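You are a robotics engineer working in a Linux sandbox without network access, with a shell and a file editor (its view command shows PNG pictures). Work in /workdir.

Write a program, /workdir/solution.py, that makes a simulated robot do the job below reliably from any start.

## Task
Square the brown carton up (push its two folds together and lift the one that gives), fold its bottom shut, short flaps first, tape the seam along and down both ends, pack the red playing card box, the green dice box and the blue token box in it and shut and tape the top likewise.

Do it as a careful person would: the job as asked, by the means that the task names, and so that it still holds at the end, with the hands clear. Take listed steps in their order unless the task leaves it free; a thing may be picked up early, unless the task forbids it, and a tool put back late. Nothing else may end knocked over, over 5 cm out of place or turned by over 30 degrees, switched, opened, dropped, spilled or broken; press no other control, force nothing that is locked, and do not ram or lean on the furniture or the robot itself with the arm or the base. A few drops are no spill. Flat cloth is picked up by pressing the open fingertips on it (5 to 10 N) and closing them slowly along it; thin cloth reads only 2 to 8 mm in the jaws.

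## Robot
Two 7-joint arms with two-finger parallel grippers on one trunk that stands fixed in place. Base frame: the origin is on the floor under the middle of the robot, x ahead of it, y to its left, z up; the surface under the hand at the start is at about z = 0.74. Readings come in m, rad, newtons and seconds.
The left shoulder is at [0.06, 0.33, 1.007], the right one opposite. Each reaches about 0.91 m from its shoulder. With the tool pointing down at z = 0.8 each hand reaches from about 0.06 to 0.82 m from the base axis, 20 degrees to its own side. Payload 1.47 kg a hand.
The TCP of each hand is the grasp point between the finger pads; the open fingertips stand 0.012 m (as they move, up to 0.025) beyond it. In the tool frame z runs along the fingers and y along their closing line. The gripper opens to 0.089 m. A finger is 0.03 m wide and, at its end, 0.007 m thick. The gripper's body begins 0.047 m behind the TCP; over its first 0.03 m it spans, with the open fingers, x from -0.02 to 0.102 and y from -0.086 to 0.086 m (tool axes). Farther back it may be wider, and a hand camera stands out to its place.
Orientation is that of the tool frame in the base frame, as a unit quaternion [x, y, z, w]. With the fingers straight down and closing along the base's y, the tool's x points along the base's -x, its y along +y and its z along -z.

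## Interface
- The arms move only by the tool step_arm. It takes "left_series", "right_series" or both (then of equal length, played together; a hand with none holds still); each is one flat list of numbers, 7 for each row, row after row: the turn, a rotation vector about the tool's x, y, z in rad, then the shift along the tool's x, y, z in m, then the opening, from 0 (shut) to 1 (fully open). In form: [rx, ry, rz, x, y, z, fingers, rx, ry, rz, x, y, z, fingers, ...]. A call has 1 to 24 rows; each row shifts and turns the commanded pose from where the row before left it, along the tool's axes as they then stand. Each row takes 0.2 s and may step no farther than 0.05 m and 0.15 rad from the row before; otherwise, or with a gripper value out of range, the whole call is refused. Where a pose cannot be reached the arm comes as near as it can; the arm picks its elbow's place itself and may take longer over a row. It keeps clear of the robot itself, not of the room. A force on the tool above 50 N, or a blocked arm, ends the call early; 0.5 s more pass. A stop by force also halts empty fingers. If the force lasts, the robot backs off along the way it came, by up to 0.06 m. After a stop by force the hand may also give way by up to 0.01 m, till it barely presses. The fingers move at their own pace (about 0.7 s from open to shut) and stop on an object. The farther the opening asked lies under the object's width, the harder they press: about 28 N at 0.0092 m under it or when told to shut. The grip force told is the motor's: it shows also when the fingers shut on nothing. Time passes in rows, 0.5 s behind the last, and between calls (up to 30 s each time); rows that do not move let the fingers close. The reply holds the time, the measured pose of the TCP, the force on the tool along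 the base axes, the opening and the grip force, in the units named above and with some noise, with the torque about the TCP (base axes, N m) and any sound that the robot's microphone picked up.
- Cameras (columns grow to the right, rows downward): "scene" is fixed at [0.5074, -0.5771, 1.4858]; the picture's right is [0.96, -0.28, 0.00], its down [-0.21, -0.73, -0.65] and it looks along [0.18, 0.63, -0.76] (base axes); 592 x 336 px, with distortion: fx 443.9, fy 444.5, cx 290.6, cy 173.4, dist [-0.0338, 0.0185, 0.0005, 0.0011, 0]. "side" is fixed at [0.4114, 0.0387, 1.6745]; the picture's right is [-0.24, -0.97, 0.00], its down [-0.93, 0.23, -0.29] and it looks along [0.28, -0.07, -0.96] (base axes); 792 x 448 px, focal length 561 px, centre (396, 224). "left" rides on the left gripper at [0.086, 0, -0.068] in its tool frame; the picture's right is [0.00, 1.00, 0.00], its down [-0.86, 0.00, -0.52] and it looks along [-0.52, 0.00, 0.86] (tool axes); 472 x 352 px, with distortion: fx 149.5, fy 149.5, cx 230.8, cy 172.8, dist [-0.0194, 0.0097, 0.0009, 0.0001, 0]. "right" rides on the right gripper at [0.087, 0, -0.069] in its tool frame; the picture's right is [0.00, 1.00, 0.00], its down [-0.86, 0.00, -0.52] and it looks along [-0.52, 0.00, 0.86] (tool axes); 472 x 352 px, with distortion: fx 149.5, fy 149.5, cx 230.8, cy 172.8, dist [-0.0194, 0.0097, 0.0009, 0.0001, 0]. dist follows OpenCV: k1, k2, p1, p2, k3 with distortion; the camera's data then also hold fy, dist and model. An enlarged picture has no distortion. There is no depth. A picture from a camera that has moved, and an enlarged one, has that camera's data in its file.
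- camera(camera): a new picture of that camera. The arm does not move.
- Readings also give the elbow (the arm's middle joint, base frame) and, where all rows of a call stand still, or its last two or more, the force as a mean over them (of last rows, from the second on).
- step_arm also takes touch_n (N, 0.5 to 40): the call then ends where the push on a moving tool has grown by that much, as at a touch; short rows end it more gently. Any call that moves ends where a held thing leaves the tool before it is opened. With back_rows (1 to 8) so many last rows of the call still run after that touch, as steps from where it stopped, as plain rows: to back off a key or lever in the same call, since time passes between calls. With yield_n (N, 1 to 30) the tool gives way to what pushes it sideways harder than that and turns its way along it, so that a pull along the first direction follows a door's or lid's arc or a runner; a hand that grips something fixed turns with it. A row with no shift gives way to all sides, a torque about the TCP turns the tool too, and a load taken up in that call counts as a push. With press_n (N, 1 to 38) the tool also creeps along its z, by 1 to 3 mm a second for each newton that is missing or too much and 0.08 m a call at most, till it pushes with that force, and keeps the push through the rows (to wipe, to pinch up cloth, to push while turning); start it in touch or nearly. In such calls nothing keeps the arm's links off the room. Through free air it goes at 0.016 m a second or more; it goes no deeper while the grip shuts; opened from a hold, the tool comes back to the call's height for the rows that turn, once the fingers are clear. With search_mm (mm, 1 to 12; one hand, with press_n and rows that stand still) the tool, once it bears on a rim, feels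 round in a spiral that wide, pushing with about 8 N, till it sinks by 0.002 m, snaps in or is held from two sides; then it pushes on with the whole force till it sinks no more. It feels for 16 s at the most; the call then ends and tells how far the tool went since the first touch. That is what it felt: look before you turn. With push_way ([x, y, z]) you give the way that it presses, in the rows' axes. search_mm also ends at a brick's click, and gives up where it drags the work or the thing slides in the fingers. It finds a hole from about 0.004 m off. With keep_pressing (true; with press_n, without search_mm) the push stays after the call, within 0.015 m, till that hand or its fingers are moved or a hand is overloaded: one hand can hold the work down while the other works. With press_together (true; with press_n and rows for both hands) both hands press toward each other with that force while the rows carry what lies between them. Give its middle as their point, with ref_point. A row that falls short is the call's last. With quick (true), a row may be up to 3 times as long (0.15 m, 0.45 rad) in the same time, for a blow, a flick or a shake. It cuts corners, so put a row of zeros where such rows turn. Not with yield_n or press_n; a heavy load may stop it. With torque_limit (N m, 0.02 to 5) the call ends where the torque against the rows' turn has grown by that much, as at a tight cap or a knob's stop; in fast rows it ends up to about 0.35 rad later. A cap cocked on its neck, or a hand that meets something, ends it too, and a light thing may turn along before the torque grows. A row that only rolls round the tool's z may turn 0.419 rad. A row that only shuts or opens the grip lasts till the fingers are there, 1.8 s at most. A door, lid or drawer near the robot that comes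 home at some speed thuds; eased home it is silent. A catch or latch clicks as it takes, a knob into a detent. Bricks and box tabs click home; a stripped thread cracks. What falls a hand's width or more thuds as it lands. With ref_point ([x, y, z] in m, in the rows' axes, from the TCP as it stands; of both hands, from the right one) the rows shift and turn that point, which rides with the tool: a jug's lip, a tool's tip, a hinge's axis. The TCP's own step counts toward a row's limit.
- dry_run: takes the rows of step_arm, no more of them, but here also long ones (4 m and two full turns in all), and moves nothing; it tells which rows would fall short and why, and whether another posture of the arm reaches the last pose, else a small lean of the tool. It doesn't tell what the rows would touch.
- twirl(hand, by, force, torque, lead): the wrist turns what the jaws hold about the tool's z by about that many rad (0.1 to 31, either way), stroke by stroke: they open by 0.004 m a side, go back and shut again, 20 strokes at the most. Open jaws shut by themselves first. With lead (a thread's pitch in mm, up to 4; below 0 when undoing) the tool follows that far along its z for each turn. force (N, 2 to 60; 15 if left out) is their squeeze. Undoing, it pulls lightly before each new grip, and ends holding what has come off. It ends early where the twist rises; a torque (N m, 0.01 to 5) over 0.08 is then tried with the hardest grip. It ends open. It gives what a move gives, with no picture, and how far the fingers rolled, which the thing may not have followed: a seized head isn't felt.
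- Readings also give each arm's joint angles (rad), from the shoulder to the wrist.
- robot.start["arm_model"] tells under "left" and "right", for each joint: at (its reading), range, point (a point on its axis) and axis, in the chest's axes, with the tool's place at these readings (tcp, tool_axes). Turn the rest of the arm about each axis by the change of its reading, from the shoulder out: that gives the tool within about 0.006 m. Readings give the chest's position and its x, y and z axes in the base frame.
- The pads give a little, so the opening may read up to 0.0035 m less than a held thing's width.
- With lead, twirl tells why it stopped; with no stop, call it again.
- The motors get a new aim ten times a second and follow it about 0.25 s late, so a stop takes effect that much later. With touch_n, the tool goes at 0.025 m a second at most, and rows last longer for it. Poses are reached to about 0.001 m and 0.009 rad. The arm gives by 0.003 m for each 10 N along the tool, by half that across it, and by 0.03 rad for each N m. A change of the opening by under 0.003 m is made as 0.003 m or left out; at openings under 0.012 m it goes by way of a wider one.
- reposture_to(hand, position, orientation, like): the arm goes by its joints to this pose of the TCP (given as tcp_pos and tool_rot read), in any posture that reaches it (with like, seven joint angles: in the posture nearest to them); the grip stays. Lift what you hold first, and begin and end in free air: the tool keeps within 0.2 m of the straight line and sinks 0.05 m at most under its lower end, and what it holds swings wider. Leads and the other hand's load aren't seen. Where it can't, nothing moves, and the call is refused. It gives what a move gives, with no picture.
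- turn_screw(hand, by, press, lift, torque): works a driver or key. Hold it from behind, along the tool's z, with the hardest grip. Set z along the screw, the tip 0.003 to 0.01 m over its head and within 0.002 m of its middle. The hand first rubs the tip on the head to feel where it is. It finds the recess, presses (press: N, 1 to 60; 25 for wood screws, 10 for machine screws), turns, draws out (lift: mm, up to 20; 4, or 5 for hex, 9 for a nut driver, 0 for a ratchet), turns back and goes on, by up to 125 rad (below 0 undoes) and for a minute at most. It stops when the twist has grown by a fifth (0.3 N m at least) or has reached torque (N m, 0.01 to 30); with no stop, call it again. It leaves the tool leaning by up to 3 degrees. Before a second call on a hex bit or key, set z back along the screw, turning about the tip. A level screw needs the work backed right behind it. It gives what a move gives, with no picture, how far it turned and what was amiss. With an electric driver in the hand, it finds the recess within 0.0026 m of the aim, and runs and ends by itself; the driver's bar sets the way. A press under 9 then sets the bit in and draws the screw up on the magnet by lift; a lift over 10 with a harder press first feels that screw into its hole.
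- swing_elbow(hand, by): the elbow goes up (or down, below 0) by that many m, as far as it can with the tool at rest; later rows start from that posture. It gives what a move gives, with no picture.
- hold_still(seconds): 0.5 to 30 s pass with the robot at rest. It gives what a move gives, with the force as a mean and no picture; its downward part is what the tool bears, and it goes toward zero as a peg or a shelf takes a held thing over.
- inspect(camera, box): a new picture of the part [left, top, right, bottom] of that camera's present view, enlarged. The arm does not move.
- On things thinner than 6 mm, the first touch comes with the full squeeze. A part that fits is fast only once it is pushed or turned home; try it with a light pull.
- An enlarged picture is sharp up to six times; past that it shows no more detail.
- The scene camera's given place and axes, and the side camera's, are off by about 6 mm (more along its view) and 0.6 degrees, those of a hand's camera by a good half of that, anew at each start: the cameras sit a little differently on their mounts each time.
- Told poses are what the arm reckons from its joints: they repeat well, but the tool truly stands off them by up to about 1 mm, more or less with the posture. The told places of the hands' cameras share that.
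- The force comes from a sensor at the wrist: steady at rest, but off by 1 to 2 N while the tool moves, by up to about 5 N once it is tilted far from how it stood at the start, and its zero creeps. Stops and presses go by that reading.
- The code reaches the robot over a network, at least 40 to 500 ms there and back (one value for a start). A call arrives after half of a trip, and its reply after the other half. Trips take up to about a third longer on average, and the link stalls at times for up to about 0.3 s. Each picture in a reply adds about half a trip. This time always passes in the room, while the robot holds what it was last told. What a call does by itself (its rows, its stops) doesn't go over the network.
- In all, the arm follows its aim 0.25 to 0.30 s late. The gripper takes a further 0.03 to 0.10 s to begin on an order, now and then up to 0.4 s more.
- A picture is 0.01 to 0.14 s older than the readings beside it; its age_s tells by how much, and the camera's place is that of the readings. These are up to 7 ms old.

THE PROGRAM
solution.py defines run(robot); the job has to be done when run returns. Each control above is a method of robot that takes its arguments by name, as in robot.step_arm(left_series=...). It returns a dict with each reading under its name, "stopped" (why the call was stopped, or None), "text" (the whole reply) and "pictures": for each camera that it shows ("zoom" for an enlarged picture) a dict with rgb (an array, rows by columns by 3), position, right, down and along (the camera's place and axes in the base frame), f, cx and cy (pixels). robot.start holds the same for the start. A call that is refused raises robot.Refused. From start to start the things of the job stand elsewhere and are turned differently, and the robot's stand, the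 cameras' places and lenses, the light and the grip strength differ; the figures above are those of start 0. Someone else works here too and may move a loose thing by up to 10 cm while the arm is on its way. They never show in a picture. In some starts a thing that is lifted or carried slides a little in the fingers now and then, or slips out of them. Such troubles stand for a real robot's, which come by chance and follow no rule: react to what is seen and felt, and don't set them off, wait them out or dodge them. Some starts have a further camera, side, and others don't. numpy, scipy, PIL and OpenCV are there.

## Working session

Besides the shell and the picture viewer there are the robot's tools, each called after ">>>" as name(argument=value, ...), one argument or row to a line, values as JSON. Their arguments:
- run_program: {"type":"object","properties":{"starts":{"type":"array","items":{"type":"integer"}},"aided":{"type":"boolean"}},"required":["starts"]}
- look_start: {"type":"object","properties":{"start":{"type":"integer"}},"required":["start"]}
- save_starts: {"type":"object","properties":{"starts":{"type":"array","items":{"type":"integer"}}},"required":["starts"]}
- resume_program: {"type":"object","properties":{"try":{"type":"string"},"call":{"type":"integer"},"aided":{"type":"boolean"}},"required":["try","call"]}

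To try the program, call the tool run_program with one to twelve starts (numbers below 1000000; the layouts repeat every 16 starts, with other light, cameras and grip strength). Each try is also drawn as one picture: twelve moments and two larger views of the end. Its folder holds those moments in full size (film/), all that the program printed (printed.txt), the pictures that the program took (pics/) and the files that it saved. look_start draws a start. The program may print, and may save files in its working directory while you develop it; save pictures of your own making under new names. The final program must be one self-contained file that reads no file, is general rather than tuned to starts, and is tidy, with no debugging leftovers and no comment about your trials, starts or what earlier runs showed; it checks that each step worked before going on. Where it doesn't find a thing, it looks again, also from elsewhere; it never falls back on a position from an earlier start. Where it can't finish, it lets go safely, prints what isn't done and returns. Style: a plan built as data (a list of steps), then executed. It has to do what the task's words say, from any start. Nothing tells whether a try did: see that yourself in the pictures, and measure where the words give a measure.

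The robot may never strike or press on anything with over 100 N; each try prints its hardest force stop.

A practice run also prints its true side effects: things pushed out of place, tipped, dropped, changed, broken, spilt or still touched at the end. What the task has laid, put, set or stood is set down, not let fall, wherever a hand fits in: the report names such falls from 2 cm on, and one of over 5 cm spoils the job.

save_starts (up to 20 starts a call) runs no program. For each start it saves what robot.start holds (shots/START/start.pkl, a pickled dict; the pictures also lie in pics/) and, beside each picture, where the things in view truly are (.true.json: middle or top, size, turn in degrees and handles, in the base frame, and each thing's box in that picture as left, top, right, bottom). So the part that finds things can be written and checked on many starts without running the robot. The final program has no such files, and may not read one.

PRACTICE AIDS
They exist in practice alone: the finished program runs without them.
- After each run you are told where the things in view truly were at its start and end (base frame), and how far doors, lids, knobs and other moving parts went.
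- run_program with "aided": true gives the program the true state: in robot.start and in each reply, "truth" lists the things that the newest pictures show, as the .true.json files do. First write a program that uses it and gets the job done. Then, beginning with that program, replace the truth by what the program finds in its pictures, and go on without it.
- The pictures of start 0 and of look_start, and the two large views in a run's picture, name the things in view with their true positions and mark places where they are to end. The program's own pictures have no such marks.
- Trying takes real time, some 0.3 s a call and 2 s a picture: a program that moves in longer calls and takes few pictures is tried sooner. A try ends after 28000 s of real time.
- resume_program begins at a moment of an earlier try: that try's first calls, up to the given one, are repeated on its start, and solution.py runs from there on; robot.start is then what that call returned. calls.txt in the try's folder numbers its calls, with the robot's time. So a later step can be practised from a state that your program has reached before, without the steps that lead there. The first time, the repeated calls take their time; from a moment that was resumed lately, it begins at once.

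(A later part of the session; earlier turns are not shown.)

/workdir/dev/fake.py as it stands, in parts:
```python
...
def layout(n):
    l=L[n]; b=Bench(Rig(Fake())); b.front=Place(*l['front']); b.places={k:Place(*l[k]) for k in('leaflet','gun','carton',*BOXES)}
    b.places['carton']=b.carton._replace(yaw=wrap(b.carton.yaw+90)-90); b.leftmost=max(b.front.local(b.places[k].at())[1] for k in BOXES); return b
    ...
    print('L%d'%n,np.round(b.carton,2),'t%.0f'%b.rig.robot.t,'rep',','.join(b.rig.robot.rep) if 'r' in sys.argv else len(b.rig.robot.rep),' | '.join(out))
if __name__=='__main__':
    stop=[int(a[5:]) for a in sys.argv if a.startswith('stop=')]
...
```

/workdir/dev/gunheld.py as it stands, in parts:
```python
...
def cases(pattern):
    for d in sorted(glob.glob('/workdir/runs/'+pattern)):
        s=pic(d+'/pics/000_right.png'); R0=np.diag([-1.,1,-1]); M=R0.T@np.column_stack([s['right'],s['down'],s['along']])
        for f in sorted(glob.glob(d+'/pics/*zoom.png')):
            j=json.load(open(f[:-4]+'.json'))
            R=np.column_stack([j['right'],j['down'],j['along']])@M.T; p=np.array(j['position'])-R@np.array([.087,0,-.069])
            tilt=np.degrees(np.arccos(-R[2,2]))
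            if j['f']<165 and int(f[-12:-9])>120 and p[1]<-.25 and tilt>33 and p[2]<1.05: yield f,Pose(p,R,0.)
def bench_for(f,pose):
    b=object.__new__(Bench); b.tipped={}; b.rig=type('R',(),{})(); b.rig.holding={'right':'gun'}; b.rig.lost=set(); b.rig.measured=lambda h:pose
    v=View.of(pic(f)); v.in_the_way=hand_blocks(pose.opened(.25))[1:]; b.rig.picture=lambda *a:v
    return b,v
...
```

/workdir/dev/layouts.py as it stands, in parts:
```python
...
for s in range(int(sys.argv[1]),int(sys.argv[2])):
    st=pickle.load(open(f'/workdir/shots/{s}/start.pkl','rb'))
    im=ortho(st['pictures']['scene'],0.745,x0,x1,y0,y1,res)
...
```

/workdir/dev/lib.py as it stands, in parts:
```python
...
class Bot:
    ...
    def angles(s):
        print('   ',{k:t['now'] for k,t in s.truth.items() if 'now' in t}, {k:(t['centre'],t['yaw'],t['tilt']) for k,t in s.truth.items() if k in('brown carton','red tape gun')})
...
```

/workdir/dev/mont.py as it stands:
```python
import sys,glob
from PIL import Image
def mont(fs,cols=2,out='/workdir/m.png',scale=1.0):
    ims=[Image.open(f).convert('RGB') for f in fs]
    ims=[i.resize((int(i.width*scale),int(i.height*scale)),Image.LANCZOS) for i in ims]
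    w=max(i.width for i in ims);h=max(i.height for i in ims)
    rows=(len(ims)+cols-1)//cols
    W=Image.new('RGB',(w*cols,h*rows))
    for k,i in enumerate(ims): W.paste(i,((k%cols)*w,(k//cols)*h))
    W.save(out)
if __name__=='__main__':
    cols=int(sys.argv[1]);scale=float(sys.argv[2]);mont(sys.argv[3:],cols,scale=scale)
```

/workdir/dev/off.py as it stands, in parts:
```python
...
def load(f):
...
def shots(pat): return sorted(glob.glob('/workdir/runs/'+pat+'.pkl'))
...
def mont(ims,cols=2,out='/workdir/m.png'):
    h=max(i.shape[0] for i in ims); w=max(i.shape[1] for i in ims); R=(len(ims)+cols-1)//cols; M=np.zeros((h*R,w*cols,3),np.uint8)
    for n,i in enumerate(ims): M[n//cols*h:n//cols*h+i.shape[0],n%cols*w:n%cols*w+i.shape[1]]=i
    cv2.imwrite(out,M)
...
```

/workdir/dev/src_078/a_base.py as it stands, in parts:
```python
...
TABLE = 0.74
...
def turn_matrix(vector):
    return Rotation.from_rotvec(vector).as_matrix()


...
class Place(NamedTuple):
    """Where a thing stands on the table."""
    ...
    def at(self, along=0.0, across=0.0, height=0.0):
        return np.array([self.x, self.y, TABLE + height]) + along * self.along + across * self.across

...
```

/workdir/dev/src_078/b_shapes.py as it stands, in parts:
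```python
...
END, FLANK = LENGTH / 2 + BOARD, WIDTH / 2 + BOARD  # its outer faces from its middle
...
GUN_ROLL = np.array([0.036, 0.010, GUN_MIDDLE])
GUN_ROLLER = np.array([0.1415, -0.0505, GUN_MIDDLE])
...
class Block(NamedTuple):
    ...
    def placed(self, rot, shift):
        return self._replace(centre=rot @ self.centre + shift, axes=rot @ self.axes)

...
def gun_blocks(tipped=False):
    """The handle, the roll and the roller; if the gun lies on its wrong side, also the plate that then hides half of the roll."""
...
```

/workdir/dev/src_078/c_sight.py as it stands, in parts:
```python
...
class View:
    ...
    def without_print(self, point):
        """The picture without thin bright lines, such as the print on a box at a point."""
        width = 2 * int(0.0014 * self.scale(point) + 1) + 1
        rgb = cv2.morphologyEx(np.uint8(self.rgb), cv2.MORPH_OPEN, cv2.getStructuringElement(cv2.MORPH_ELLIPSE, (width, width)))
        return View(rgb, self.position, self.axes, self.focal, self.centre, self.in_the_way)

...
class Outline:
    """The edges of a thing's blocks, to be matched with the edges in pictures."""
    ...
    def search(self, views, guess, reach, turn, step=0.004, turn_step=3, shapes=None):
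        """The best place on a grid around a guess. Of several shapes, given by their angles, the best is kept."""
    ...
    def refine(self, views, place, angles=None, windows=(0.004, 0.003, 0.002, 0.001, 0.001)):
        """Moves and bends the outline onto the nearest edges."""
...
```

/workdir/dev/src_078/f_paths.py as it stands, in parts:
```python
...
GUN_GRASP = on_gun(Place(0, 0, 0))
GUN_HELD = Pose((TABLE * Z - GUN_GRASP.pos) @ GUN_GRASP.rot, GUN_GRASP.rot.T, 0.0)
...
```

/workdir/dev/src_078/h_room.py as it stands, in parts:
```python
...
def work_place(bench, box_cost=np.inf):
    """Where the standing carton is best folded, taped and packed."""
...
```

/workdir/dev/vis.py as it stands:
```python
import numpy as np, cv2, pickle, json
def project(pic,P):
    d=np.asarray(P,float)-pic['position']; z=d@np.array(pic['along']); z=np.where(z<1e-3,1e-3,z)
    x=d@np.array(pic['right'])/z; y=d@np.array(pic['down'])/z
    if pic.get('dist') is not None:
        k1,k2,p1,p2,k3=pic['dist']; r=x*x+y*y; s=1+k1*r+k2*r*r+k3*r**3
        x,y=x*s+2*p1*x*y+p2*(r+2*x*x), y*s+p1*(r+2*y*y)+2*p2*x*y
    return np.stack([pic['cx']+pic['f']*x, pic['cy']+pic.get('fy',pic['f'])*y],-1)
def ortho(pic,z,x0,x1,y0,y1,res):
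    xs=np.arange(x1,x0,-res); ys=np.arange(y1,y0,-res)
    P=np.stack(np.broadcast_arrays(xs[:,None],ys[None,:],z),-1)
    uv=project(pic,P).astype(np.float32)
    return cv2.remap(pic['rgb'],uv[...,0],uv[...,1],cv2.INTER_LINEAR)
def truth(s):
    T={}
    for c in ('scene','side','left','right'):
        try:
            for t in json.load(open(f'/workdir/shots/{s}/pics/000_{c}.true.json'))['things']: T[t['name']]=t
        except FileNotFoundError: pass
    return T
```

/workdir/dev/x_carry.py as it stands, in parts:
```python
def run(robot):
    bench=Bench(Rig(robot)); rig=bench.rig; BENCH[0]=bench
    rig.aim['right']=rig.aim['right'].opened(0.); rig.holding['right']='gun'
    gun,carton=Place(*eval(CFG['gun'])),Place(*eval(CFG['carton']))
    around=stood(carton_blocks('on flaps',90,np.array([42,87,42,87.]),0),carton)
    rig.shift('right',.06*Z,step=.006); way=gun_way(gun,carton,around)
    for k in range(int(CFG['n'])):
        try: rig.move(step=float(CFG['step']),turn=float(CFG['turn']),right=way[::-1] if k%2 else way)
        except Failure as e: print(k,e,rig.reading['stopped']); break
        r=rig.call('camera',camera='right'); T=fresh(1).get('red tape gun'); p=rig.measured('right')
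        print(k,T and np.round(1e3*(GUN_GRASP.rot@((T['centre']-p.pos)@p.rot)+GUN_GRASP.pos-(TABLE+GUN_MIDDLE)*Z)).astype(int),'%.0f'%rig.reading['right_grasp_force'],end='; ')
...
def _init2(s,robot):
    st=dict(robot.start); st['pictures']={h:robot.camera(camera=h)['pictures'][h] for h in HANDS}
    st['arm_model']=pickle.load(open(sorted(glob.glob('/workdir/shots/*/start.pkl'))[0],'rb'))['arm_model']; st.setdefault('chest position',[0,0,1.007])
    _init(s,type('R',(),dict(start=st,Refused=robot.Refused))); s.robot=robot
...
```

```bash
cd /workdir/dev; sed -n 90,120p fake.py; cat > wayplot.py <<'E'
"""top view of the gun's way over the table, per layout"""
import sys; args=sys.argv[1:]; sys.argv=sys.argv[:1]
from fake import *
import vis
res=0.0022; x0,x1,y0,y1=0.2,1.05,-1.0,-0.05
def tile(s,wayf):
    st=pickle.load(open(f'/workdir/shots/{s}/start.pkl','rb'))
    im=vis.ortho(st['pictures']['scene'],0.745,x0,x1,y0,y1,res)
    for c in ('side','right'):
        if c in st['pictures']: o=vis.ortho(st['pictures'][c],0.745,x0,x1,y0,y1,res); m=im.sum(-1)==0; im[m]=o[m]
    im=np.ascontiguousarray(im[...,::-1]); f=lambda p:(int((y1-p[1])/res),int((x1-p[0])/res))
    b=layout(s); b.stance='on flaps'; b.angles[:]=90; b.carton=work_place(b); c=b.carton
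    cv2.polylines(im,[np.array([f(c.at(a*END,k*FLANK)) for a,k in((1,1),(1,-1),(-1,-1),(-1,1))])],True,(255,255,255),2)
    out=[]
    for i,p in enumerate(wayf(b)):
        R=p.rot@GUN_HELD.rot; o=p.pos+p.rot@GUN_HELD.pos; nose,tail=o+R@GUN_ROLLER,o+R@(-.153,-.016,.029)
        col=(255-28*i,28*i,0) if i<9 else (0,255,255); cv2.line(im,f(nose),f(tail),col,2); cv2.circle(im,f(nose),4,col,-1); cv2.circle(im,f(o+R@GUN_ROLL),3,(0,0,255),-1)
        out.append('%d/%d/%d'%(np.degrees(np.arcsin(-R[2,0])),np.degrees(np.arcsin(R[2,1])),100*((o+R@GUN_ROLL)[2]-TABLE)))
    print(s,np.round(c,2),*out); cv2.putText(im,str(s),(5,20),0,0.7,(0,255,0),2); return im
if __name__=='__main__': mont([tile(int(s),way_to_carton) for s in args],3)
E
OMP_NUM_THREADS=1 python wayplot.py 10 12 14 2 5 7
```

```text
        if i==4: worst.pop('armcarton',0)
        out+=['%d %s %s %s'%(i,w,k,'%.1f'%v if k[0] in 'Js' else int(1e3*v)) for k,(v,w) in worst.items()]; worst.clear()
        if not stop: break
    print('L%d'%n,np.round(b.carton,2),'t%.0f'%b.rig.robot.t,'rep',','.join(b.rig.robot.rep) if 'r' in sys.argv else len(b.rig.robot.rep),' | '.join(out))
if __name__=='__main__':
    stop=[int(a[5:]) for a in sys.argv if a.startswith('stop=')]
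    for n in [int(a) for a in sys.argv[1:] if a.isdigit()] or range(16): dry(n,*stop)
10 [  0.47  -0.26 -84.  ] 0/0/8 2/-16/9 9/-30/10 19/-41/11 32/-44/11 47/-38/12 62/-26/14 78/-11/16 85/5/18
12 [  0.46  -0.21 -78.  ] 0/0/8 2/-16/9 9/-31/10 19/-41/11 32/-44/11 47/-38/12 62/-26/14 78/-11/16 85/5/18
14 [  0.45  -0.21 -76.8 ] 0/0/8 2/-16/9 9/-31/10 19/-41/11 32/-44/11 47/-38/12 62/-26/14 78/-11/16 85/5/18
2 [  0.49  -0.15 -76.8 ] 0/0/8 2/-16/9 9/-30/10 20/-41/11 32/-44/11 47/-38/12 62/-26/14 78/-11/16 85/5/18
5 [  0.46  -0.31 -88.8 ] 0/0/8 2/-16/9 9/-30/10 19/-41/11 32/-44/11 47/-38/12 62/-26/14 78/-11/16 85/5/18
7 [  0.5   -0.31 -88.8 ] 0/0/8 2/-16/9 9/-30/10 19/-41/11 32/-44/11 47/-38/12 62/-26/14 78/-11/16 85/5/18
```

View /workdir/m.png

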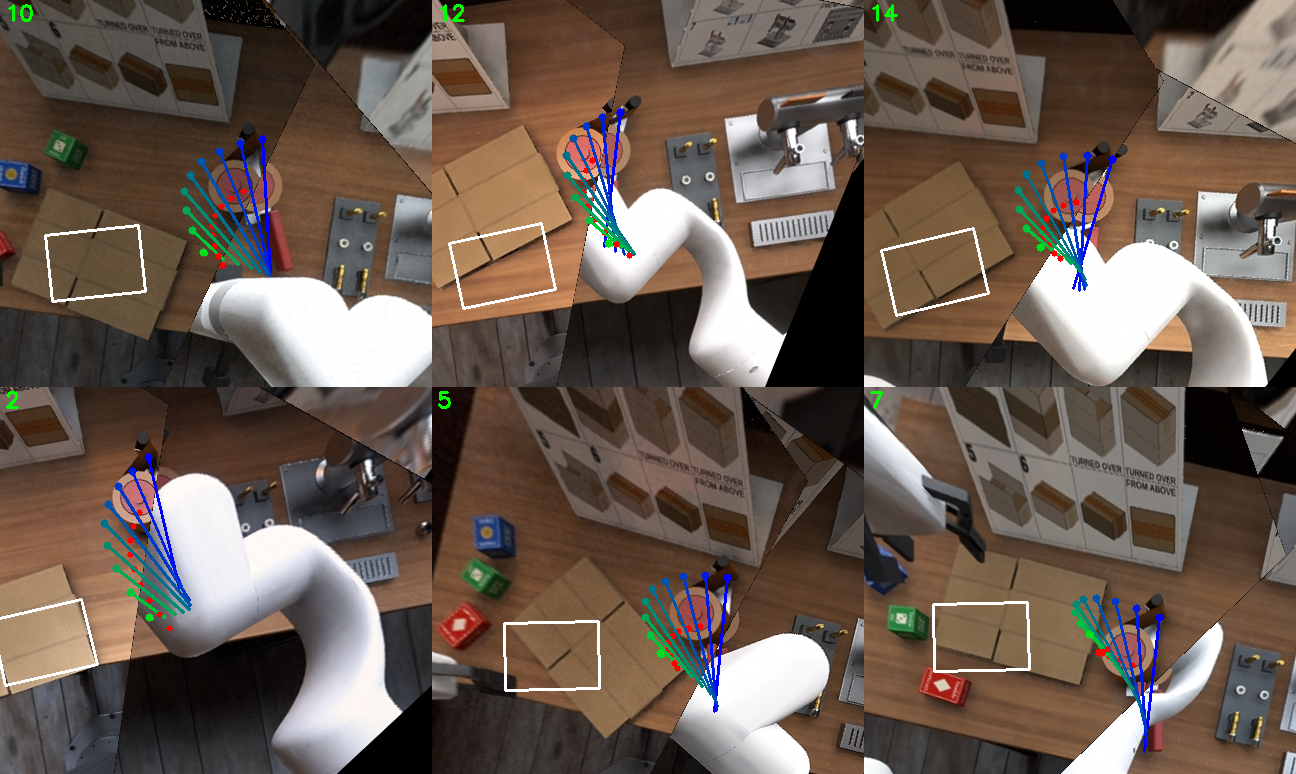

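```bash
cd /workdir/runs/078_start90; cat printed.txt | cut -c1-200; ls pics | grep png | tr '\n' ' ' | cut -c600-1100; sed -n 116,140p calls.txt | tr '\n' ';'; ls film; python /workdir/dev/mont.py 3 0.9 pics/12[0-9]_zoom.png film/11*
```

```text
take the tape gun: the tape gun is not between the fingers
take the tape gun: not found: tape gun
take the tape gun: not found: tape gun
take the tape gun: not found: tape gun
take the tape gun: not found: tape gun
take the tape gun: not found: tape gun
Not done: take the tape gun; tape the bottom; put the gun back; look the bottom over; lay the carton on its side; stand it upright; spread the top's long flaps; pack the red playing card box; pack the
 130_zoom.png 131_zoom.png 137_zoom.png 139_zoom.png 147_zoom.png 148_zoom.png 152_zoom.png 153_zoom.png 154_zoom.png 156_zoom.png 159_zoom.png 160_zoom.png 161_zoom.png 163_zoom.png 166_zoom.png 167_zoom.png 168_zoom.png 170_zoom.png 173_zoom.png 174_zoom.png 176_zoom.png 177_zoom.png 178_zoom.png 180_zoom.png 182_zoom.png 183_zoom.png 184_zoom.png 186_zoom.png 189_zoom.png 190_zoom.png 191_zoom.png 193_zoom.png 196_zoom.png 197_zoom.png 199_zoom.png 200_zoom.png 201_zoom.png 202_zoom.png 205_zo
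116 216.6 s step_arm;117 219.2 s step_arm;118 223.6 s step_arm;119 224.4 s step_arm;120 226.3 s step_arm;121 227.0 s inspect;122 228.0 s inspect;123 234.7 s step_arm;124 236.5 s step_arm;125 236.6 s inspect;126 236.7 s inspect;127 251.7 s inspect;128 268.3 s inspect;129 271.7 s step_arm;130 271.7 s inspect;131 271.8 s inspect;132 301.9 s inspect;133 332.0 s inspect;134 336.4 s step_arm;135 336.5 s inspect;136 336.5 s inspect;137 366.6 s inspect;138 396.7 s inspect;139 399.4 s step_arm;140 399.5 s inspect;00_0s.png
01_29s.png
02_61s.png
03_88s.png
04_119s.png
05_160s.png
06_219s.png
07_302s.png
08_418s.png
09_560s.png
10_826s.png
11_1061s.png
```

View /workdir/m.png

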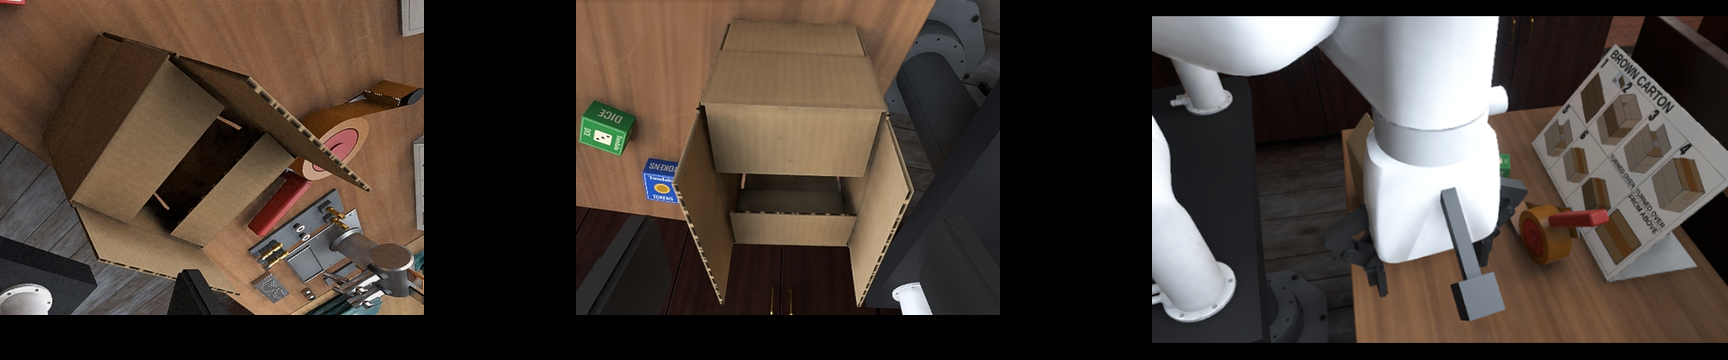

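```bash
cd /workdir/runs/078_start90; python /workdir/dev/mont.py 3 1.0 pics/147_zoom.png pics/148_zoom.png pics/153_zoom.png pics/154_zoom.png pics/160_zoom.png pics/161_zoom.png; cat /workdir/src/c_sight.py
```

```text
# ---------------------------------------------------------------------------- pictures

class View:
    """A picture, the geometry of the camera that took it, and the blocks that stood in its way."""

    def __init__(self, rgb, position, axes, focal, centre, in_the_way=()):
        self.rgb = rgb
        self.position = np.asarray(position, float)
        self.axes = np.asarray(axes, float)
        self.focal = focal
        self.centre = np.asarray(centre, float)
        self.in_the_way = list(in_the_way)

    @classmethod
    def of(cls, picture):
        return cls(picture["rgb"], picture["position"], [picture[key] for key in ("right", "down", "along")],
                   picture["f"], (picture["cx"] - 0.5, picture["cy"] - 0.5))

    @property
    def size(self):
        return np.array(self.rgb.shape[1::-1])

    def placed(self, rot, shift):
        return View(self.rgb, rot @ self.position + shift, self.axes @ rot.T, self.focal, self.centre,
                    [block.placed(rot, shift) for block in self.in_the_way])

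    def without_print(self, point):
        """The picture without thin bright lines, such as the print on a box at a point."""
        width = 2 * int(0.0014 * self.scale(point) + 1) + 1
        rgb = cv2.morphologyEx(np.uint8(self.rgb), cv2.MORPH_OPEN, cv2.getStructuringElement(cv2.MORPH_ELLIPSE, (width, width)))
        return View(rgb, self.position, self.axes, self.focal, self.centre, self.in_the_way)

    def project(self, points):
        local = (np.asarray(points) - self.position) @ self.axes.T
        return self.centre + self.focal * local[..., :2] / np.maximum(local[..., 2:], 1e-3)

    def scale(self, point):
        return self.focal / np.linalg.norm(point - self.position)

    def shows(self, points, blocks=()):
        pixels = self.project(points)
        seen = np.all((pixels > 2) & (pixels < self.size - 3), -1)
        for block in (*self.in_the_way, *blocks):
            seen &= ~block.hides(points, self.position)
        return seen

    @cached_property
    def tones(self):
        """Brightness, red against green, and green against blue, all as logarithms."""
        red, green, blue = np.log(cv2.GaussianBlur(np.float32(self.rgb), (0, 0), 0.7) + 10).transpose(2, 0, 1)
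        return np.dstack([(red + 2 * green + blue) / 4, red - green, green - blue])

    @cached_property
    def unhidden(self):
        """One for the pixels that show none of the blocks in the way, zero for the others."""
        pixels = np.stack(np.meshgrid(*(np.arange(1, side, 4) for side in self.size)), -1)
        rays = np.dstack([(pixels - self.centre) / self.focal, np.ones(pixels.shape[:2])]) @ self.axes
        free = np.ones(pixels.shape[:2], np.float32)
        for block in self.in_the_way:
            free[block.hides(self.position + rays, self.position)] = 0
        return cv2.resize(cv2.erode(free, None), self.rgb.shape[1::-1])

    def tones_at(self, points):
        return sample(self.tones, self.project(points))

    def edge_maps(self, blur):
        """For each of twelve directions, how near each pixel is to an edge that runs across it."""
        tones = cv2.GaussianBlur(self.tones * EDGE_WEIGHTS, (0, 0), 0.8)
        right, down = cv2.Scharr(tones, -1, 1, 0) / 32, cv2.Scharr(tones, -1, 0, 1) / 32
        slopes = [np.linalg.norm(right * np.float32(cos(a)) + down * np.float32(sin(a)), axis=-1) for a in range(0, 180, 15)]
        disc = cv2.getStructuringElement(cv2.MORPH_ELLIPSE, (2 * int(blur) + 1,) * 2)
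        maps = [np.maximum(slope - 1.5 * slopes[index - 6], 0) for index, slope in enumerate(slopes)]
        maps = [cv2.GaussianBlur(cv2.dilate(edge / (edge + 0.03), disc), (0, 0), blur / 2 + 0.5) for edge in maps]
        return np.array([edge - cv2.GaussianBlur(edge, (0, 0), 4 * blur + 8) / 2 - 0.08 for edge in maps]) * self.unhidden


EDGE_WEIGHTS = np.float32([1.0, 2.0, 1.0])


def sample(image, pixels):
    flat = np.float32(pixels).reshape(len(pixels), -1, 2)
    return cv2.remap(image, flat, None, cv2.INTER_LINEAR, borderMode=cv2.BORDER_REPLICATE).reshape(*pixels.shape[:-1], -1)


class Fit(NamedTuple):
    """A thing as it was found: its place, the angles that give its shape, and how much of its outline was there."""
    place: Place
    angles: np.ndarray
    support: float


class Outline:
    """The edges of a thing's blocks, to be matched with the edges in pictures."""

    def __init__(self, build, angles=(), spacing=0.008):
        self.build = build
        self.angles = np.array(angles, float)
        outlines = [block.outline(spacing) for block in build(*angles)]
        self.owner = np.concatenate([[index] * len(points) for index, (points, _) in enumerate(outlines)]).astype(int)
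        self.points, self.tangents = (np.concatenate(part) for part in zip(*outlines))

    def placed(self, place, angles):
        """The blocks, the points and the edges' directions in the base frame."""
        blocks = stood(self.build(*angles), place)
        centres, axes = (np.array([getattr(block, part) for block in blocks])[self.owner] for part in ("centre", "axes"))
        return blocks, centres + np.einsum("nij,nj->ni", axes, self.points), np.einsum("nij,nj->ni", axes, self.tangents)

    def scores(self, views, maps, place, angles, shifts):
        """How well the outline lies on edges, for each of some shifts."""
        blocks, points, tangents = self.placed(place, angles)
        scores = np.zeros(len(shifts))
        for view, edges in zip(views, maps):
            own = ~np.any([block.hides(points, view.position) for block in blocks], 0)
            normals = edge_normals(view, points[own], tangents[own])
            bins = np.round(np.degrees(np.arctan2(normals[:, 1], normals[:, 0])) / 15).astype(int) % 12
            pixels = np.round(view.project(points[own] + shifts[:, None])).astype(int)
            inside = np.all((pixels >= 0) & (pixels < view.size), -1)
            column, row = np.clip(pixels, 0, view.size - 1).transpose(2, 0, 1)
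            scores += (edges[bins, row, column] * inside).sum(1)
        return scores

    def search(self, views, guess, reach, turn, step=0.004, turn_step=3, shapes=None):
        """The best place on a grid around a guess. Of several shapes, given by their angles, the best is kept."""
        offsets = np.arange(-reach, reach + step / 2, step)
        shifts = np.array([(x, y, 0) for x in offsets for y in offsets])
        maps = [view.edge_maps(step / 2 * view.scale(guess.at())) for view in views]
        found = []
        yaws = guess.yaw + np.arange(-turn, turn + turn_step / 2, turn_step)
        for angles, yaw in itertools.product(shapes or [self.angles], yaws):
            scores = self.scores(views, maps, guess._replace(yaw=yaw), angles, shifts)
            x, y, _ = shifts[scores.argmax()]
            found.append((scores.max(), Place(guess.x + x, guess.y + y, yaw), tuple(angles)))
        _, place, self.angles = max(found)
        return place

    def bend(self, views, place, choices):
        """The best angles, tried one at a time from the choices for each."""
        maps = [view.edge_maps(0.002 * view.scale(place.at())) for view in views]
        angles = list(self.angles)
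        for index, values in choices.items():
            angles[index] = max(values, key=lambda value: self.scores(
                views, maps, place, angles[:index] + [value] + angles[index + 1:], np.zeros((1, 3)))[0])
        return angles

    def matches(self, view, place, angles, window):
        """Which points are in view, and for those the nearest clear edge: its pixel, normal and weight."""
        blocks, points, tangents = self.placed(place, angles)
        seen = np.flatnonzero(view.shows(points, blocks))
        if not len(seen):
            return seen, np.zeros((0, 2)), np.zeros((0, 2)), np.zeros(0)
        pixels, normals = view.project(points[seen]), edge_normals(view, points[seen], tangents[seen])
        spread = max(1.5, window * view.scale(place.at()))
        offsets = np.arange(-np.ceil(2 * spread) - 1, np.ceil(2 * spread) + 1.1, 0.5)
        lines = pixels[:, None] + offsets[:, None] * normals[:, None]
        tones = sum(sample(view.tones, lines + side * normals[:, None, ::-1] * (1, -1)) for side in (-1.5, 0, 1.5)) / 3
        slope = np.linalg.norm((tones[:, 2:] - tones[:, :-2]) * EDGE_WEIGHTS, axis=-1)
        before, here, after = slope[:, :-2], slope[:, 1:-1], slope[:, 2:]
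        clear = (here >= before) * (here > after) * here ** 2 / (here ** 2 + 0.04 ** 2) * here ** 0.25
        pick = np.arange(len(seen)), (clear * np.exp(-(offsets[2:-2] / spread) ** 2 / 2)).argmax(1)
        peak = 0.25 * (after[pick] - before[pick]) / np.maximum(2 * here[pick] - before[pick] - after[pick], 1e-6)
        found = offsets[2:-2][pick[1]] + np.clip(peak, -0.25, 0.25)
        clarity = (clear[pick] > 0) * here[pick] ** 2 / (here[pick] ** 2 + 0.03 ** 2)
        return seen, pixels + found[:, None] * normals, normals, clarity

    def refine(self, views, place, angles=None, windows=(0.004, 0.003, 0.002, 0.001, 0.001)):
        """Moves and bends the outline onto the nearest edges."""
        state = np.r_[place, self.angles if angles is None else angles]
        units = np.r_[0.001, 0.001, 0.5, np.ones(len(state) - 3)]
        for window in windows:
            matched = [self.matches(view, Place(*state[:3]), state[3:], window) for view in views]

            def misses(change):
                changed = state + change * units
                points = self.placed(Place(*changed[:3]), changed[3:])[1]
                return np.concatenate([((view.project(points[seen]) - pixels) * normals).sum(1)
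                                       for view, (seen, pixels, normals, _) in zip(views, matched)])

            weights = np.concatenate([match[3] for match in matched])
            miss = misses(0)
            slopes = np.array([misses(change) - miss for change in np.eye(len(state))]).T
            change = np.zeros(len(state))
            for scale in (4, 2, 1, 1):
                trust = weights / (1 + ((miss + slopes @ change) / scale) ** 2)
                stiffness = slopes.T @ (slopes * trust[:, None]) + 0.05 * np.eye(len(state))
                change = -np.linalg.solve(stiffness, slopes.T @ (trust * miss))
            state = state + change * units
        close = np.abs(miss + slopes @ change) < max(1.5, 0.001 * views[0].scale(place.at()))
        support = np.sum(weights * close) / max(len(weights), 30)
        return Fit(Place(*state[:3]), state[3:], support)


def edge_normals(view, points, tangents):
    along = view.project(points + 0.001 * tangents) - view.project(points)
    return along[:, ::-1] * (1, -1) / (np.linalg.norm(along, axis=1, keepdims=True) + 1e-9)


def corrected(view, pose, error):
    """A view from a hand's camera, given how far that camera sits off its told place in the tool's axes."""
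    rot = turn_matrix(pose.rot @ error[3:])
    return View(view.rgb, view.position + pose.rot @ error[:3], view.axes @ rot.T, view.focal, view.centre, view.in_the_way)


def mount_errors(shots, outline):
    """The errors of the hand cameras' mounts, from shots (hand, pose, view, fit) of one thing at rest."""
    usual, middle = np.tile([0.0025] * 3 + [0.004] * 3, (2, 1)), np.mean([fit.place for *_, fit in shots], 0)

    def meaning(state):
        errors = dict(zip(HANDS, state[3:].reshape(2, 6) * usual))
        views = [corrected(view, pose, errors[hand]) for hand, pose, view, _ in shots]
        return errors, views, Place(*(middle + state[:3] * (0.001, 0.001, 0.5)))

    def misses(state):
        _, views, place = meaning(state)
        points = outline.placed(place, ())[1]
        parts = [0.25 * weights * ((view.project(points[seen]) - pixels) * normals).sum(1)
                 for view, (seen, pixels, normals, weights) in zip(views, matched)]
        return np.concatenate([*parts, 0.5 * state[3:]])

    best, matched = np.zeros(15), [outline.matches(view, fit.place, (), 0.003) for *_, view, fit in shots]
    for window in (0.003, 0.002, 0.002, 0.001, 0.001):
        best = least_squares(misses, best, loss="soft_l1", f_scale=0.3, diff_step=1e-3, ftol=1e-4).x
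        errors, views, place = meaning(best)
        matched = [outline.matches(view, place, (), window) for view in views]
    return errors
```

View /workdir/m.png

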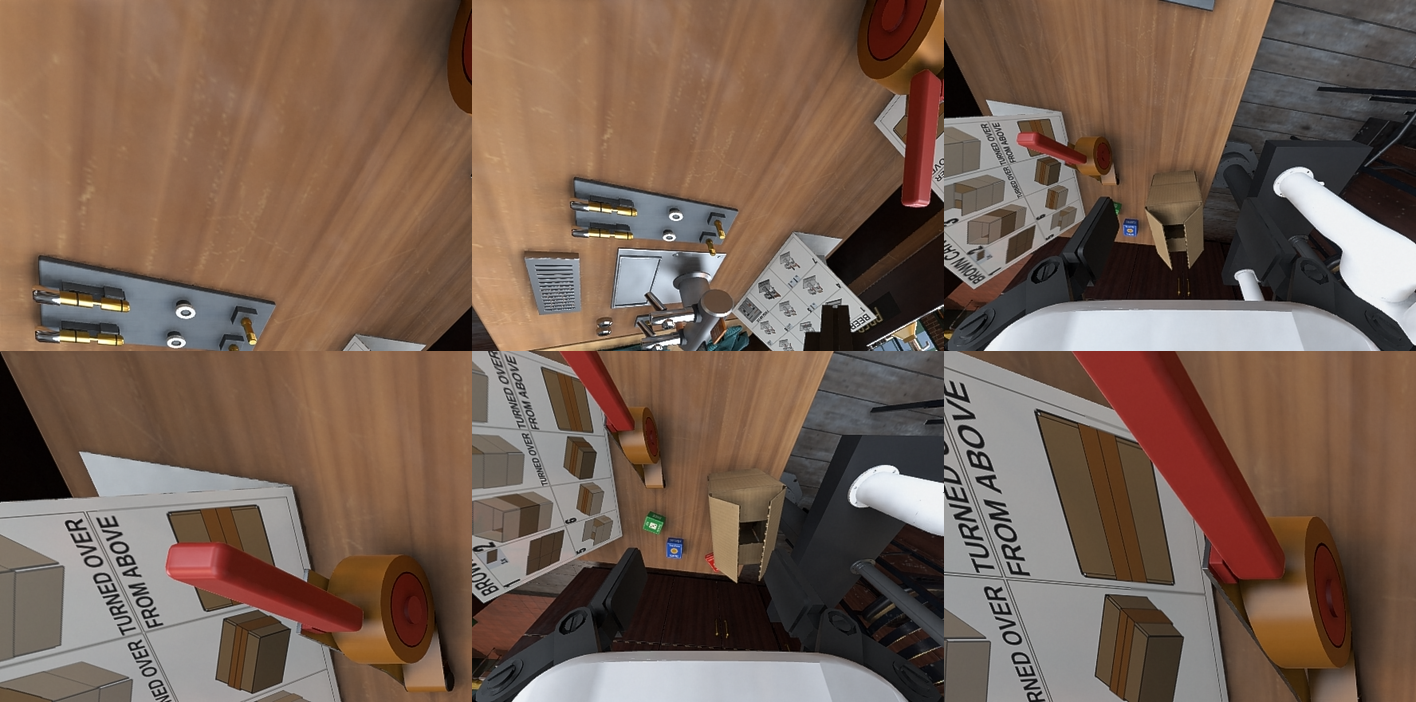

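```bash
cd /workdir/dev; OMP_NUM_THREADS=1 python gunheld.py '078_start9[0-5]' '078_start8[89]' 2>&1 | cut -c1-600
```

```text
/workdir/dev/gunheld.py:12: RuntimeWarning: invalid value encountered in arccos
  tilt=np.degrees(np.arccos(-R[2,2]))
078_start90 139 0.48 x-15 d-9
078_start91 145 0.55 x-15 d-10 | 157 0.93 x+2 d-0 | 209 0.92 x+2 d-0 | 215 0.94 x+1 d-1 | 381 0.53 x-13 d-9 | 392 0.93 x+2 d-0 | 442 0.93 x+3 d-0 | 448 0.93 x+2 d-1
078_start92 178 0.36 x-13 d-11 | 189 0.65 x+1 d+0 | 190 0.61 x+1 d+0 | 197 0.93 x-0 d+1 | 214 0.33 x-12 d-14 | 225 0.61 x+1 d+1 | 226 0.62 x+2 d+1 | 233 0.94 x+0 d+1 | 250 0.38 x-11 d-10 | 261 0.61 x+1 d+1 | 311 0.65 x+2 d-0 | 501 0.41 x-12 d-9 | 511 0.67 x+4 d-3 | 557 0.66 x+5 d-3 | 562 0.91 x+3 d-3
078_start94 147 0.54 x-12 d-11 | 158 0.91 x-1 d-1 | 208 0.92 x+11 d-2 | 216 0.93 x+10 d-3 | 389 0.39 x-15 d-6 | 408 0.53 x-15 d-11 | 418 0.52 x-8 d-2 | 419 0.51 x-9 d-2 | 426 0.44 x+14 d-1 | 449 0.51 x-15 d-11 | 459 0.87 x-2 d+0 | 504 0.90 x-1 d-0 | 509 0.94 x-2 d-0
078_start95 159 0.40 x-15 d-11 | 170 0.84 x-2 d+0 | 220 0.85 x-1 d-0 | 226 0.94 x-2 d-1 | 393 0.41 x-14 d-9 | 404 0.87 x-1 d+0 | 453 0.88 x-0 d+0 | 458 0.94 x-1 d-0
078_start88 145 0.41 x-17 d-13 | 156 0.87 x+2 d+1 | 210 0.87 x+3 d+0 | 215 0.94 x+2 d-0 | 258 0.34 x-14 d-11 | 401 0.41 x-16 d-12 | 411 0.89 x+3 d-1 | 460 0.90 x+4 d-0 | 465 0.93 x+3 d-1
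078_start89 138 0.49 x-15 d-10 | 149 0.76 x-1 d+0 | 199 0.71 x-0 d-0 | 204 0.92 x-1 d-1 | 376 0.54 x-15 d-10 | 386 0.74 x-2 d+0 | 434 0.76 x-1 d+0 | 438 0.92 x-2 d-0
```

```bash
cd /workdir/dev; cat > t_slide.py <<'E'
from gunheld import *
import warnings; warnings.simplefilter('ignore')
from multiprocessing import Pool
def allcases():
    out=[]
    for pat in ('066_*','070_*','071_*','075_*','078_*'):
        for f,pose in cases(pat):
            # held only: skip the confirm pictures 7 cm over the lying gun
            if pose.pos[2]<.86 and abs(pose.pos[2]-(TABLE+.1015))<.004: continue
            out.append((f.split('/')[-3][4:].replace('start','')+':'+f[-12:-9],f,pose))
    for f in shots('07[67]_*/shot_*heldgun'): out.append((f.split('/')[-2][:3]+':'+f.split('_')[-2],f,None))
    return out
def get(c):
    tag,f,pose=c
    if pose is None: v=load(f)['views'][0]; pose=v.pose
    else: v=bench_for(f,pose)[1]
    rot=GUN_GRASP.rot@pose.rot.T
    return v.without_print(pose.pos).placed(rot,GUN_GRASP.pos-rot@pose.pos),pose
def hanging(droop,sunk):
    pivot,spin=GUN_GRASP.pos-TABLE*Z,turn_matrix(np.radians(droop)*GUN_GRASP.rot[:,1]); return spin,pivot-spin@pivot-.001*sunk*Z
def one(c):
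    v,pose=get(c); o=Outline(lambda *s:[b.placed(*hanging(*s)) for b in gun_blocks()],(0,0),.004); r=[]
    shapes=list(itertools.product(range(-12,13,4),range(-3,10,3)))
    for x in (0,.03,.06):
        f=o.refine([v],o.search([v],Place(x,0,0),.015,0,.003,shapes=shapes)); r.append(f)
    return c[0],pose.pos[2],r
if __name__=='__main__':
    C=allcases(); print(len(C))
    with Pool(2) as p: R=p.map(one,C)
    pickle.dump([(t,z,[(tuple(f.place),f.angles,f.support) for f in r]) for t,z,r in R],open('/tmp/slide.pkl','wb'))
    for t,z,r in R:
        if r[0].support<.78 or max(f.support for f in r[1:])>r[0].support+.02: print(t,'z%.2f'%(z-TABLE),' | '.join('%.2f x%+.0f y%+.0f t%+.0f d%+.0f s%+.0f'%(f.support,1e3*f.place.x,1e3*f.place.y,f.place.yaw,*f.angles) for f in r))
E
nproc; time OMP_NUM_THREADS=1 python t_slide.py
```

```text
2
167
65:249 z0.18 0.43 x-5 y+14 t-1 d+11 s-5 | 0.29 x+31 y+2 t-1 d+9 s-6 | 0.35 x+52 y+16 t+1 d-3 s+5
71:274 z0.18 0.44 x-0 y+15 t+1 d-11 s+7 | 0.37 x+19 y+13 t-0 d-7 s+3 | 0.38 x+63 y+13 t-0 d+10 s+2
73:247 z0.18 0.32 x+10 y+2 t-2 d+11 s-4 | 0.28 x+15 y-10 t-1 d+5 s-6 | 0.26 x+77 y+4 t-0 d+3 s+10
83:256 z0.18 0.37 x-2 y+15 t+1 d-4 s+8 | 0.34 x+30 y+14 t+0 d+15 s+15 | 0.36 x+54 y+14 t-0 d+9 s+1
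86:459 z0.09 0.58 x+15 y-2 t-0 d-8 s+12 | 0.58 x+45 y-3 t-0 d-5 s+2 | 0.90 x+76 y+1 t-0 d-14 s-3
87:278 z0.18 0.37 x+1 y+15 t+0 d-4 s+9 | 0.35 x+14 y+3 t+1 d-9 s+6 | 0.37 x+46 y+16 t+0 d+7 s-11
88:258 z0.18 0.34 x-14 y+4 t-0 d-11 s+8 | 0.29 x+20 y-9 t+0 d-12 s+8 | 0.33 x+55 y+15 t-0 d+12 s-5
89:149 z0.27 0.76 x-1 y+0 t-0 d+0 s-3 | 0.47 x+14 y+3 t+0 d-6 s-7 | 0.43 x+42 y-4 t-2 d-15 s-3
89:199 z0.27 0.71 x-0 y+0 t-1 d-0 s-4 | 0.45 x+15 y+3 t+0 d-6 s-7 | 0.45 x+42 y+5 t+1 d-12 s-5
89:386 z0.27 0.74 x-2 y+0 t-0 d+0 s-5 | 0.51 x+11 y+3 t-1 d-7 s-13 | 0.40 x+50 y-4 t-0 d-12 s+6
89:434 z0.27 0.76 x-1 y+0 t-1 d+0 s-5 | 0.47 x+12 y+2 t-0 d-7 s-11 | 0.39 x+45 y+2 t-0 d-7 s+8
92:189 z0.27 0.65 x+1 y-1 t-0 d+0 s+1 | 0.47 x+18 y-5 t-1 d-3 s+12 | 0.39 x+53 y+15 t-1 d-10 s+10
92:190 z0.27 0.61 x+1 y-1 t-0 d+0 s+1 | 0.54 x+14 y+1 t+0 d-7 s-7 | 0.40 x+53 y+15 t-1 d-10 s+11
92:225 z0.27 0.61 x+1 y-0 t-0 d+1 s+0 | 0.47 x+19 y-5 t-1 d-2 s+11 | 0.40 x+38 y-5 t-2 d-13 s+1
92:226 z0.27 0.62 x+2 y-0 t-0 d+1 s+0 | 0.49 x+19 y-5 t-1 d-2 s+11 | 0.37 x+41 y-6 t-1 d-14 s+1
92:261 z0.27 0.61 x+1 y-0 t-0 d+1 s+1 | 0.51 x+18 y-5 t-1 d-3 s+12 | 0.44 x+50 y+9 t+0 d-11 s+4
92:311 z0.27 0.65 x+2 y-1 t+0 d-0 s+1 | 0.49 x+20 y+2 t+2 d-5 s+1 | 0.40 x+44 y-6 t-1 d-10 s+12
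92:511 z0.27 0.67 x+4 y-0 t+1 d-3 s+0 | 0.54 x+22 y-5 t-0 d-6 s+13 | 0.42 x+46 y+15 t-1 d-12 s+11
92:557 z0.27 0.66 x+5 y-1 t-0 d-3 s+2 | 0.52 x+20 y+1 t+0 d-9 s-3 | 0.44 x+40 y+3 t+1 d-14 s+0
94:418 z0.27 0.52 x-8 y+17 t-3 d-2 s+14 | 0.58 x+45 y-4 t-1 d+8 s+5 | 0.80 x+60 y-0 t+0 d-0 s-3
94:419 z0.27 0.51 x-9 y+17 t-3 d-2 s+11 | 0.56 x+45 y-4 t-1 d+8 s+4 | 0.81 x+60 y-0 t+0 d-0 s-3
94:426 z0.19 0.44 x+14 y-16 t+1 d-1 s+4 | 0.52 x+30 y-1 t+0 d-4 s+7 | 0.52 x+49 y+1 t+1 d-6 s+15
076:0145 z0.27 0.54 x+17 y-2 t-1 d+5 s+10 | 0.86 x+32 y-0 t+1 d-2 s+3 | 0.58 x+47 y+1 t+2 d-7 s-1
076:0146 z0.27 0.51 x+16 y-2 t-1 d+5 s+9 | 0.87 x+32 y-0 t+1 d-2 s+3 | 0.58 x+46 y+1 t+2 d-7 s-2
076:0151 z0.19 0.53 x+16 y-4 t+0 d+4 s+10 | 0.96 x+31 y-0 t-0 d-3 s+3 | 0.58 x+47 y+0 t+1 d-8 s-1
076:0182 z0.27 0.42 x-9 y+17 t-3 d-12 s+10 | 0.84 x+54 y-0 t+0 d-4 s+7 | 0.84 x+54 y-0 t+0 d-4 s+7
076:0183 z0.27 0.44 x-8 y+17 t-3 d-11 s+11 | 0.81 x+54 y-0 t+0 d-4 s+7 | 0.82 x+54 y-0 t+0 d-4 s+7
076:0188 z0.19 0.48 x+24 y-4 t-1 d+9 s+20 | 0.87 x+48 y-2 t-0 d-5 s+3 | 0.93 x+51 y-1 t-1 d-4 s+6
076:0219 z0.27 0.41 x-10 y+17 t-0 d-12 s+12 | 0.42 x+40 y-1 t-0 d-8 s+14 | 0.44 x+64 y+0 t+1 d-12 s+19
076:0220 z0.27 0.39 x-7 y+12 t-1 d-12 s+0 | 0.46 x+55 y+0 t+1 d-11 s+15 | 0.44 x+63 y-0 t+0 d-11 s+18
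076:0225 z0.19 0.36 x+16 y+0 t+1 d-10 s-6 | 0.46 x+48 y-1 t+0 d-10 s+4 | 0.45 x+47 y-1 t-0 d-13 s-2
077:0125 z0.27 0.56 x-15 y+17 t+0 d-11 s+0 | 0.44 x+39 y+1 t+0 d-14 s+9 | 0.48 x+55 y+1 t-0 d-4 s+12
077:0126 z0.27 0.53 x-16 y+17 t+0 d-10 s+0 | 0.43 x+40 y+1 t-0 d-13 s+11 | 0.47 x+57 y+1 t-0 d-3 s+15
077:0132 z0.19 0.45 x+14 y+3 t+0 d-1 s+6 | 0.49 x+47 y+1 t+1 d-8 s+10 | 0.49 x+47 y+1 t+1 d-8 s+10
077:0165 z0.27 0.45 x+15 y+0 t-1 d-1 s-5 | 0.78 x+47 y+1 t-0 d-4 s+4 | 0.78 x+47 y+1 t-0 d-4 s+4
077:0166 z0.27 0.44 x+15 y+0 t-1 d-2 s-7 | 0.79 x+46 y+1 t-0 d-4 s+4 | 0.79 x+46 y+1 t-0 d-4 s+4
077:0172 z0.19 0.50 x+16 y+0 t-1 d-2 s-7 | 0.95 x+44 y+2 t+0 d-4 s+4 | 0.95 x+44 y+2 t+0 d-4 s+4
077:0248 z0.27 0.77 x+23 y+1 t-0 d-2 s+3 | 0.79 x+23 y+1 t-0 d-2 s+2 | 0.60 x+40 y+3 t+1 d-6 s+2
real	0m47.963s
user	1m29.279s
sys	0m4.182s
```

```bash
cd /workdir; cat dev/ed.py; sed -n 1,19p src/a_base.py; grep -n "tipped" src/l_pack.py src/j_fold.py src/i_flat.py; grep -n "in_hand" src/*.py; cat dev/x_lost.py; cat dev/truth.py
```

```text
def _p(f): return '/workdir/src/'+f+('' if f.endswith('.py') else '.py')
def sub(f,a,b):
    s=open(_p(f)).read(); assert a in s,(f,a); open(_p(f),'w').write(s.replace(a,b))
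def cut(f,a,z,b):
    s=open(_p(f)).read(); i=s.index(a); j=s.index(z,i) if z else len(s); open(_p(f),'w').write(s[:i]+b+s[j:])
"""Square a flat carton, tape its bottom, pack three boxes and tape its top.

The job is the list PLAN at the end of this file. Everything is found with the two hand
cameras just before it is touched, and every step checks its own result.
Lengths are in metres, angles in degrees unless they are joint angles.
"""
import itertools
import re
from contextlib import suppress
from functools import cached_property, lru_cache, partial
from operator import itemgetter
from typing import NamedTuple

import cv2
import numpy as np
from scipy.ndimage import uniform_filter
from scipy.optimize import least_squares
from scipy.spatial.transform import Rotation

src/l_pack.py:14:    place, size = bench.places[colour], box_size(colour, bench.tipped.get(colour))
src/l_pack.py:83:    height, plain = box_size(colour, bench.tipped.get(colour))[2], fingering(arm, start.at(), 0).rot
src/g_bench.py:123:    def in_hand(self, hand, grasped, least_support=0.4):
src/k_tape.py:25:def gun_in_hand(bench):
src/k_tape.py:28:        return bench.in_hand("right", GUN_GRASP, 0.68 - 0.03 * bench.attempt)
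src/k_tape.py:123:    held, push = gun_in_hand(bench), ROLLER_FORCE
src/k_tape.py:184:    sag = 0.0 if gun_in_hand(bench) else 0.1
src/k_tape.py:192:    held = gun_in_hand(bench)
src/l_pack.py:160:    held, goal = bench.in_hand(hand, grasp.pose(Place(0, 0, 0))), seat(bench.carton, colour, grasp)
def before(bench):
    rig=bench.rig; rig.lost.add('gun'); rig.holding['right']=None; rig.settle(*HANDS); rig.aim['right']=rig.aim['right'].opened(0); COUNT[0]=int(CFG['call'])
    rig.mount_error={h:np.zeros(6) for h in HANDS}; rig.tare(*HANDS)
    if 'carton' in CFG: bench.carton=Place(*eval(CFG['carton']))
NAMES={'red':'red playing card box','green':'green dice box','blue':'blue token box','gun':'red tape gun'}
def err(a,b,per=360): return '%.1f %.1f %.1f'%(1e3*(a.x-b.x),1e3*(a.y-b.y),wrap(a.yaw-b.yaw,per))
def carton_truth(T):
    """centre, axes (u, v, h toward the top) and wall angle"""
    th=T['left wall']['now'] if 'left wall' in T else T['right wall']['now'] if 'right wall' in T else 180-T['back wall']['now'] if 'back wall' in T else None
    if th is None: return None
    W=carton_blocks('upright',th)[:4]; A=[];B=[]
    for w,k,blk in zip(('front','right','back','left'),('brown carton','right wall','back wall','left wall'),W):
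        c=blk.centre*(1,1,0)
        if k in T: A.append(c); B.append(T[k]['centre'])
        for e,s in(('top',-1),('bottom',1)):
            if f'{w} {e} flap' in T: A.append(c+s*blk.half[2]*Z); B.append(T[f'{w} {e} flap']['pivot'])
    if len(A)<4: return None
    A=np.array(A);B=np.array(B); r=Rotation.align_vectors(B-B.mean(0),A-A.mean(0))[0].as_matrix()
    return B.mean(0)-r@A.mean(0),r,th
def carton_error(T,bench,f):
    c=carton_truth(T)
    if c is None: return ''
    c,r,th=c; e='bottom' if bench.lower==0 else 'top'; order=('front','right','back','left') if e=='bottom' else ('back','right','front','left')
    return 'ERR %s z %.1f | walls %.0f flaps %s'%(err(f.place,Place(c[0],c[1],yaw_of(r[:,0]))),1e3*(c[2]-TABLE-MIDDLE[bench.stance]),th,[round(T[f'{w} {e} flap']['now']) if f'{w} {e} flap' in T else None for w in order])
```

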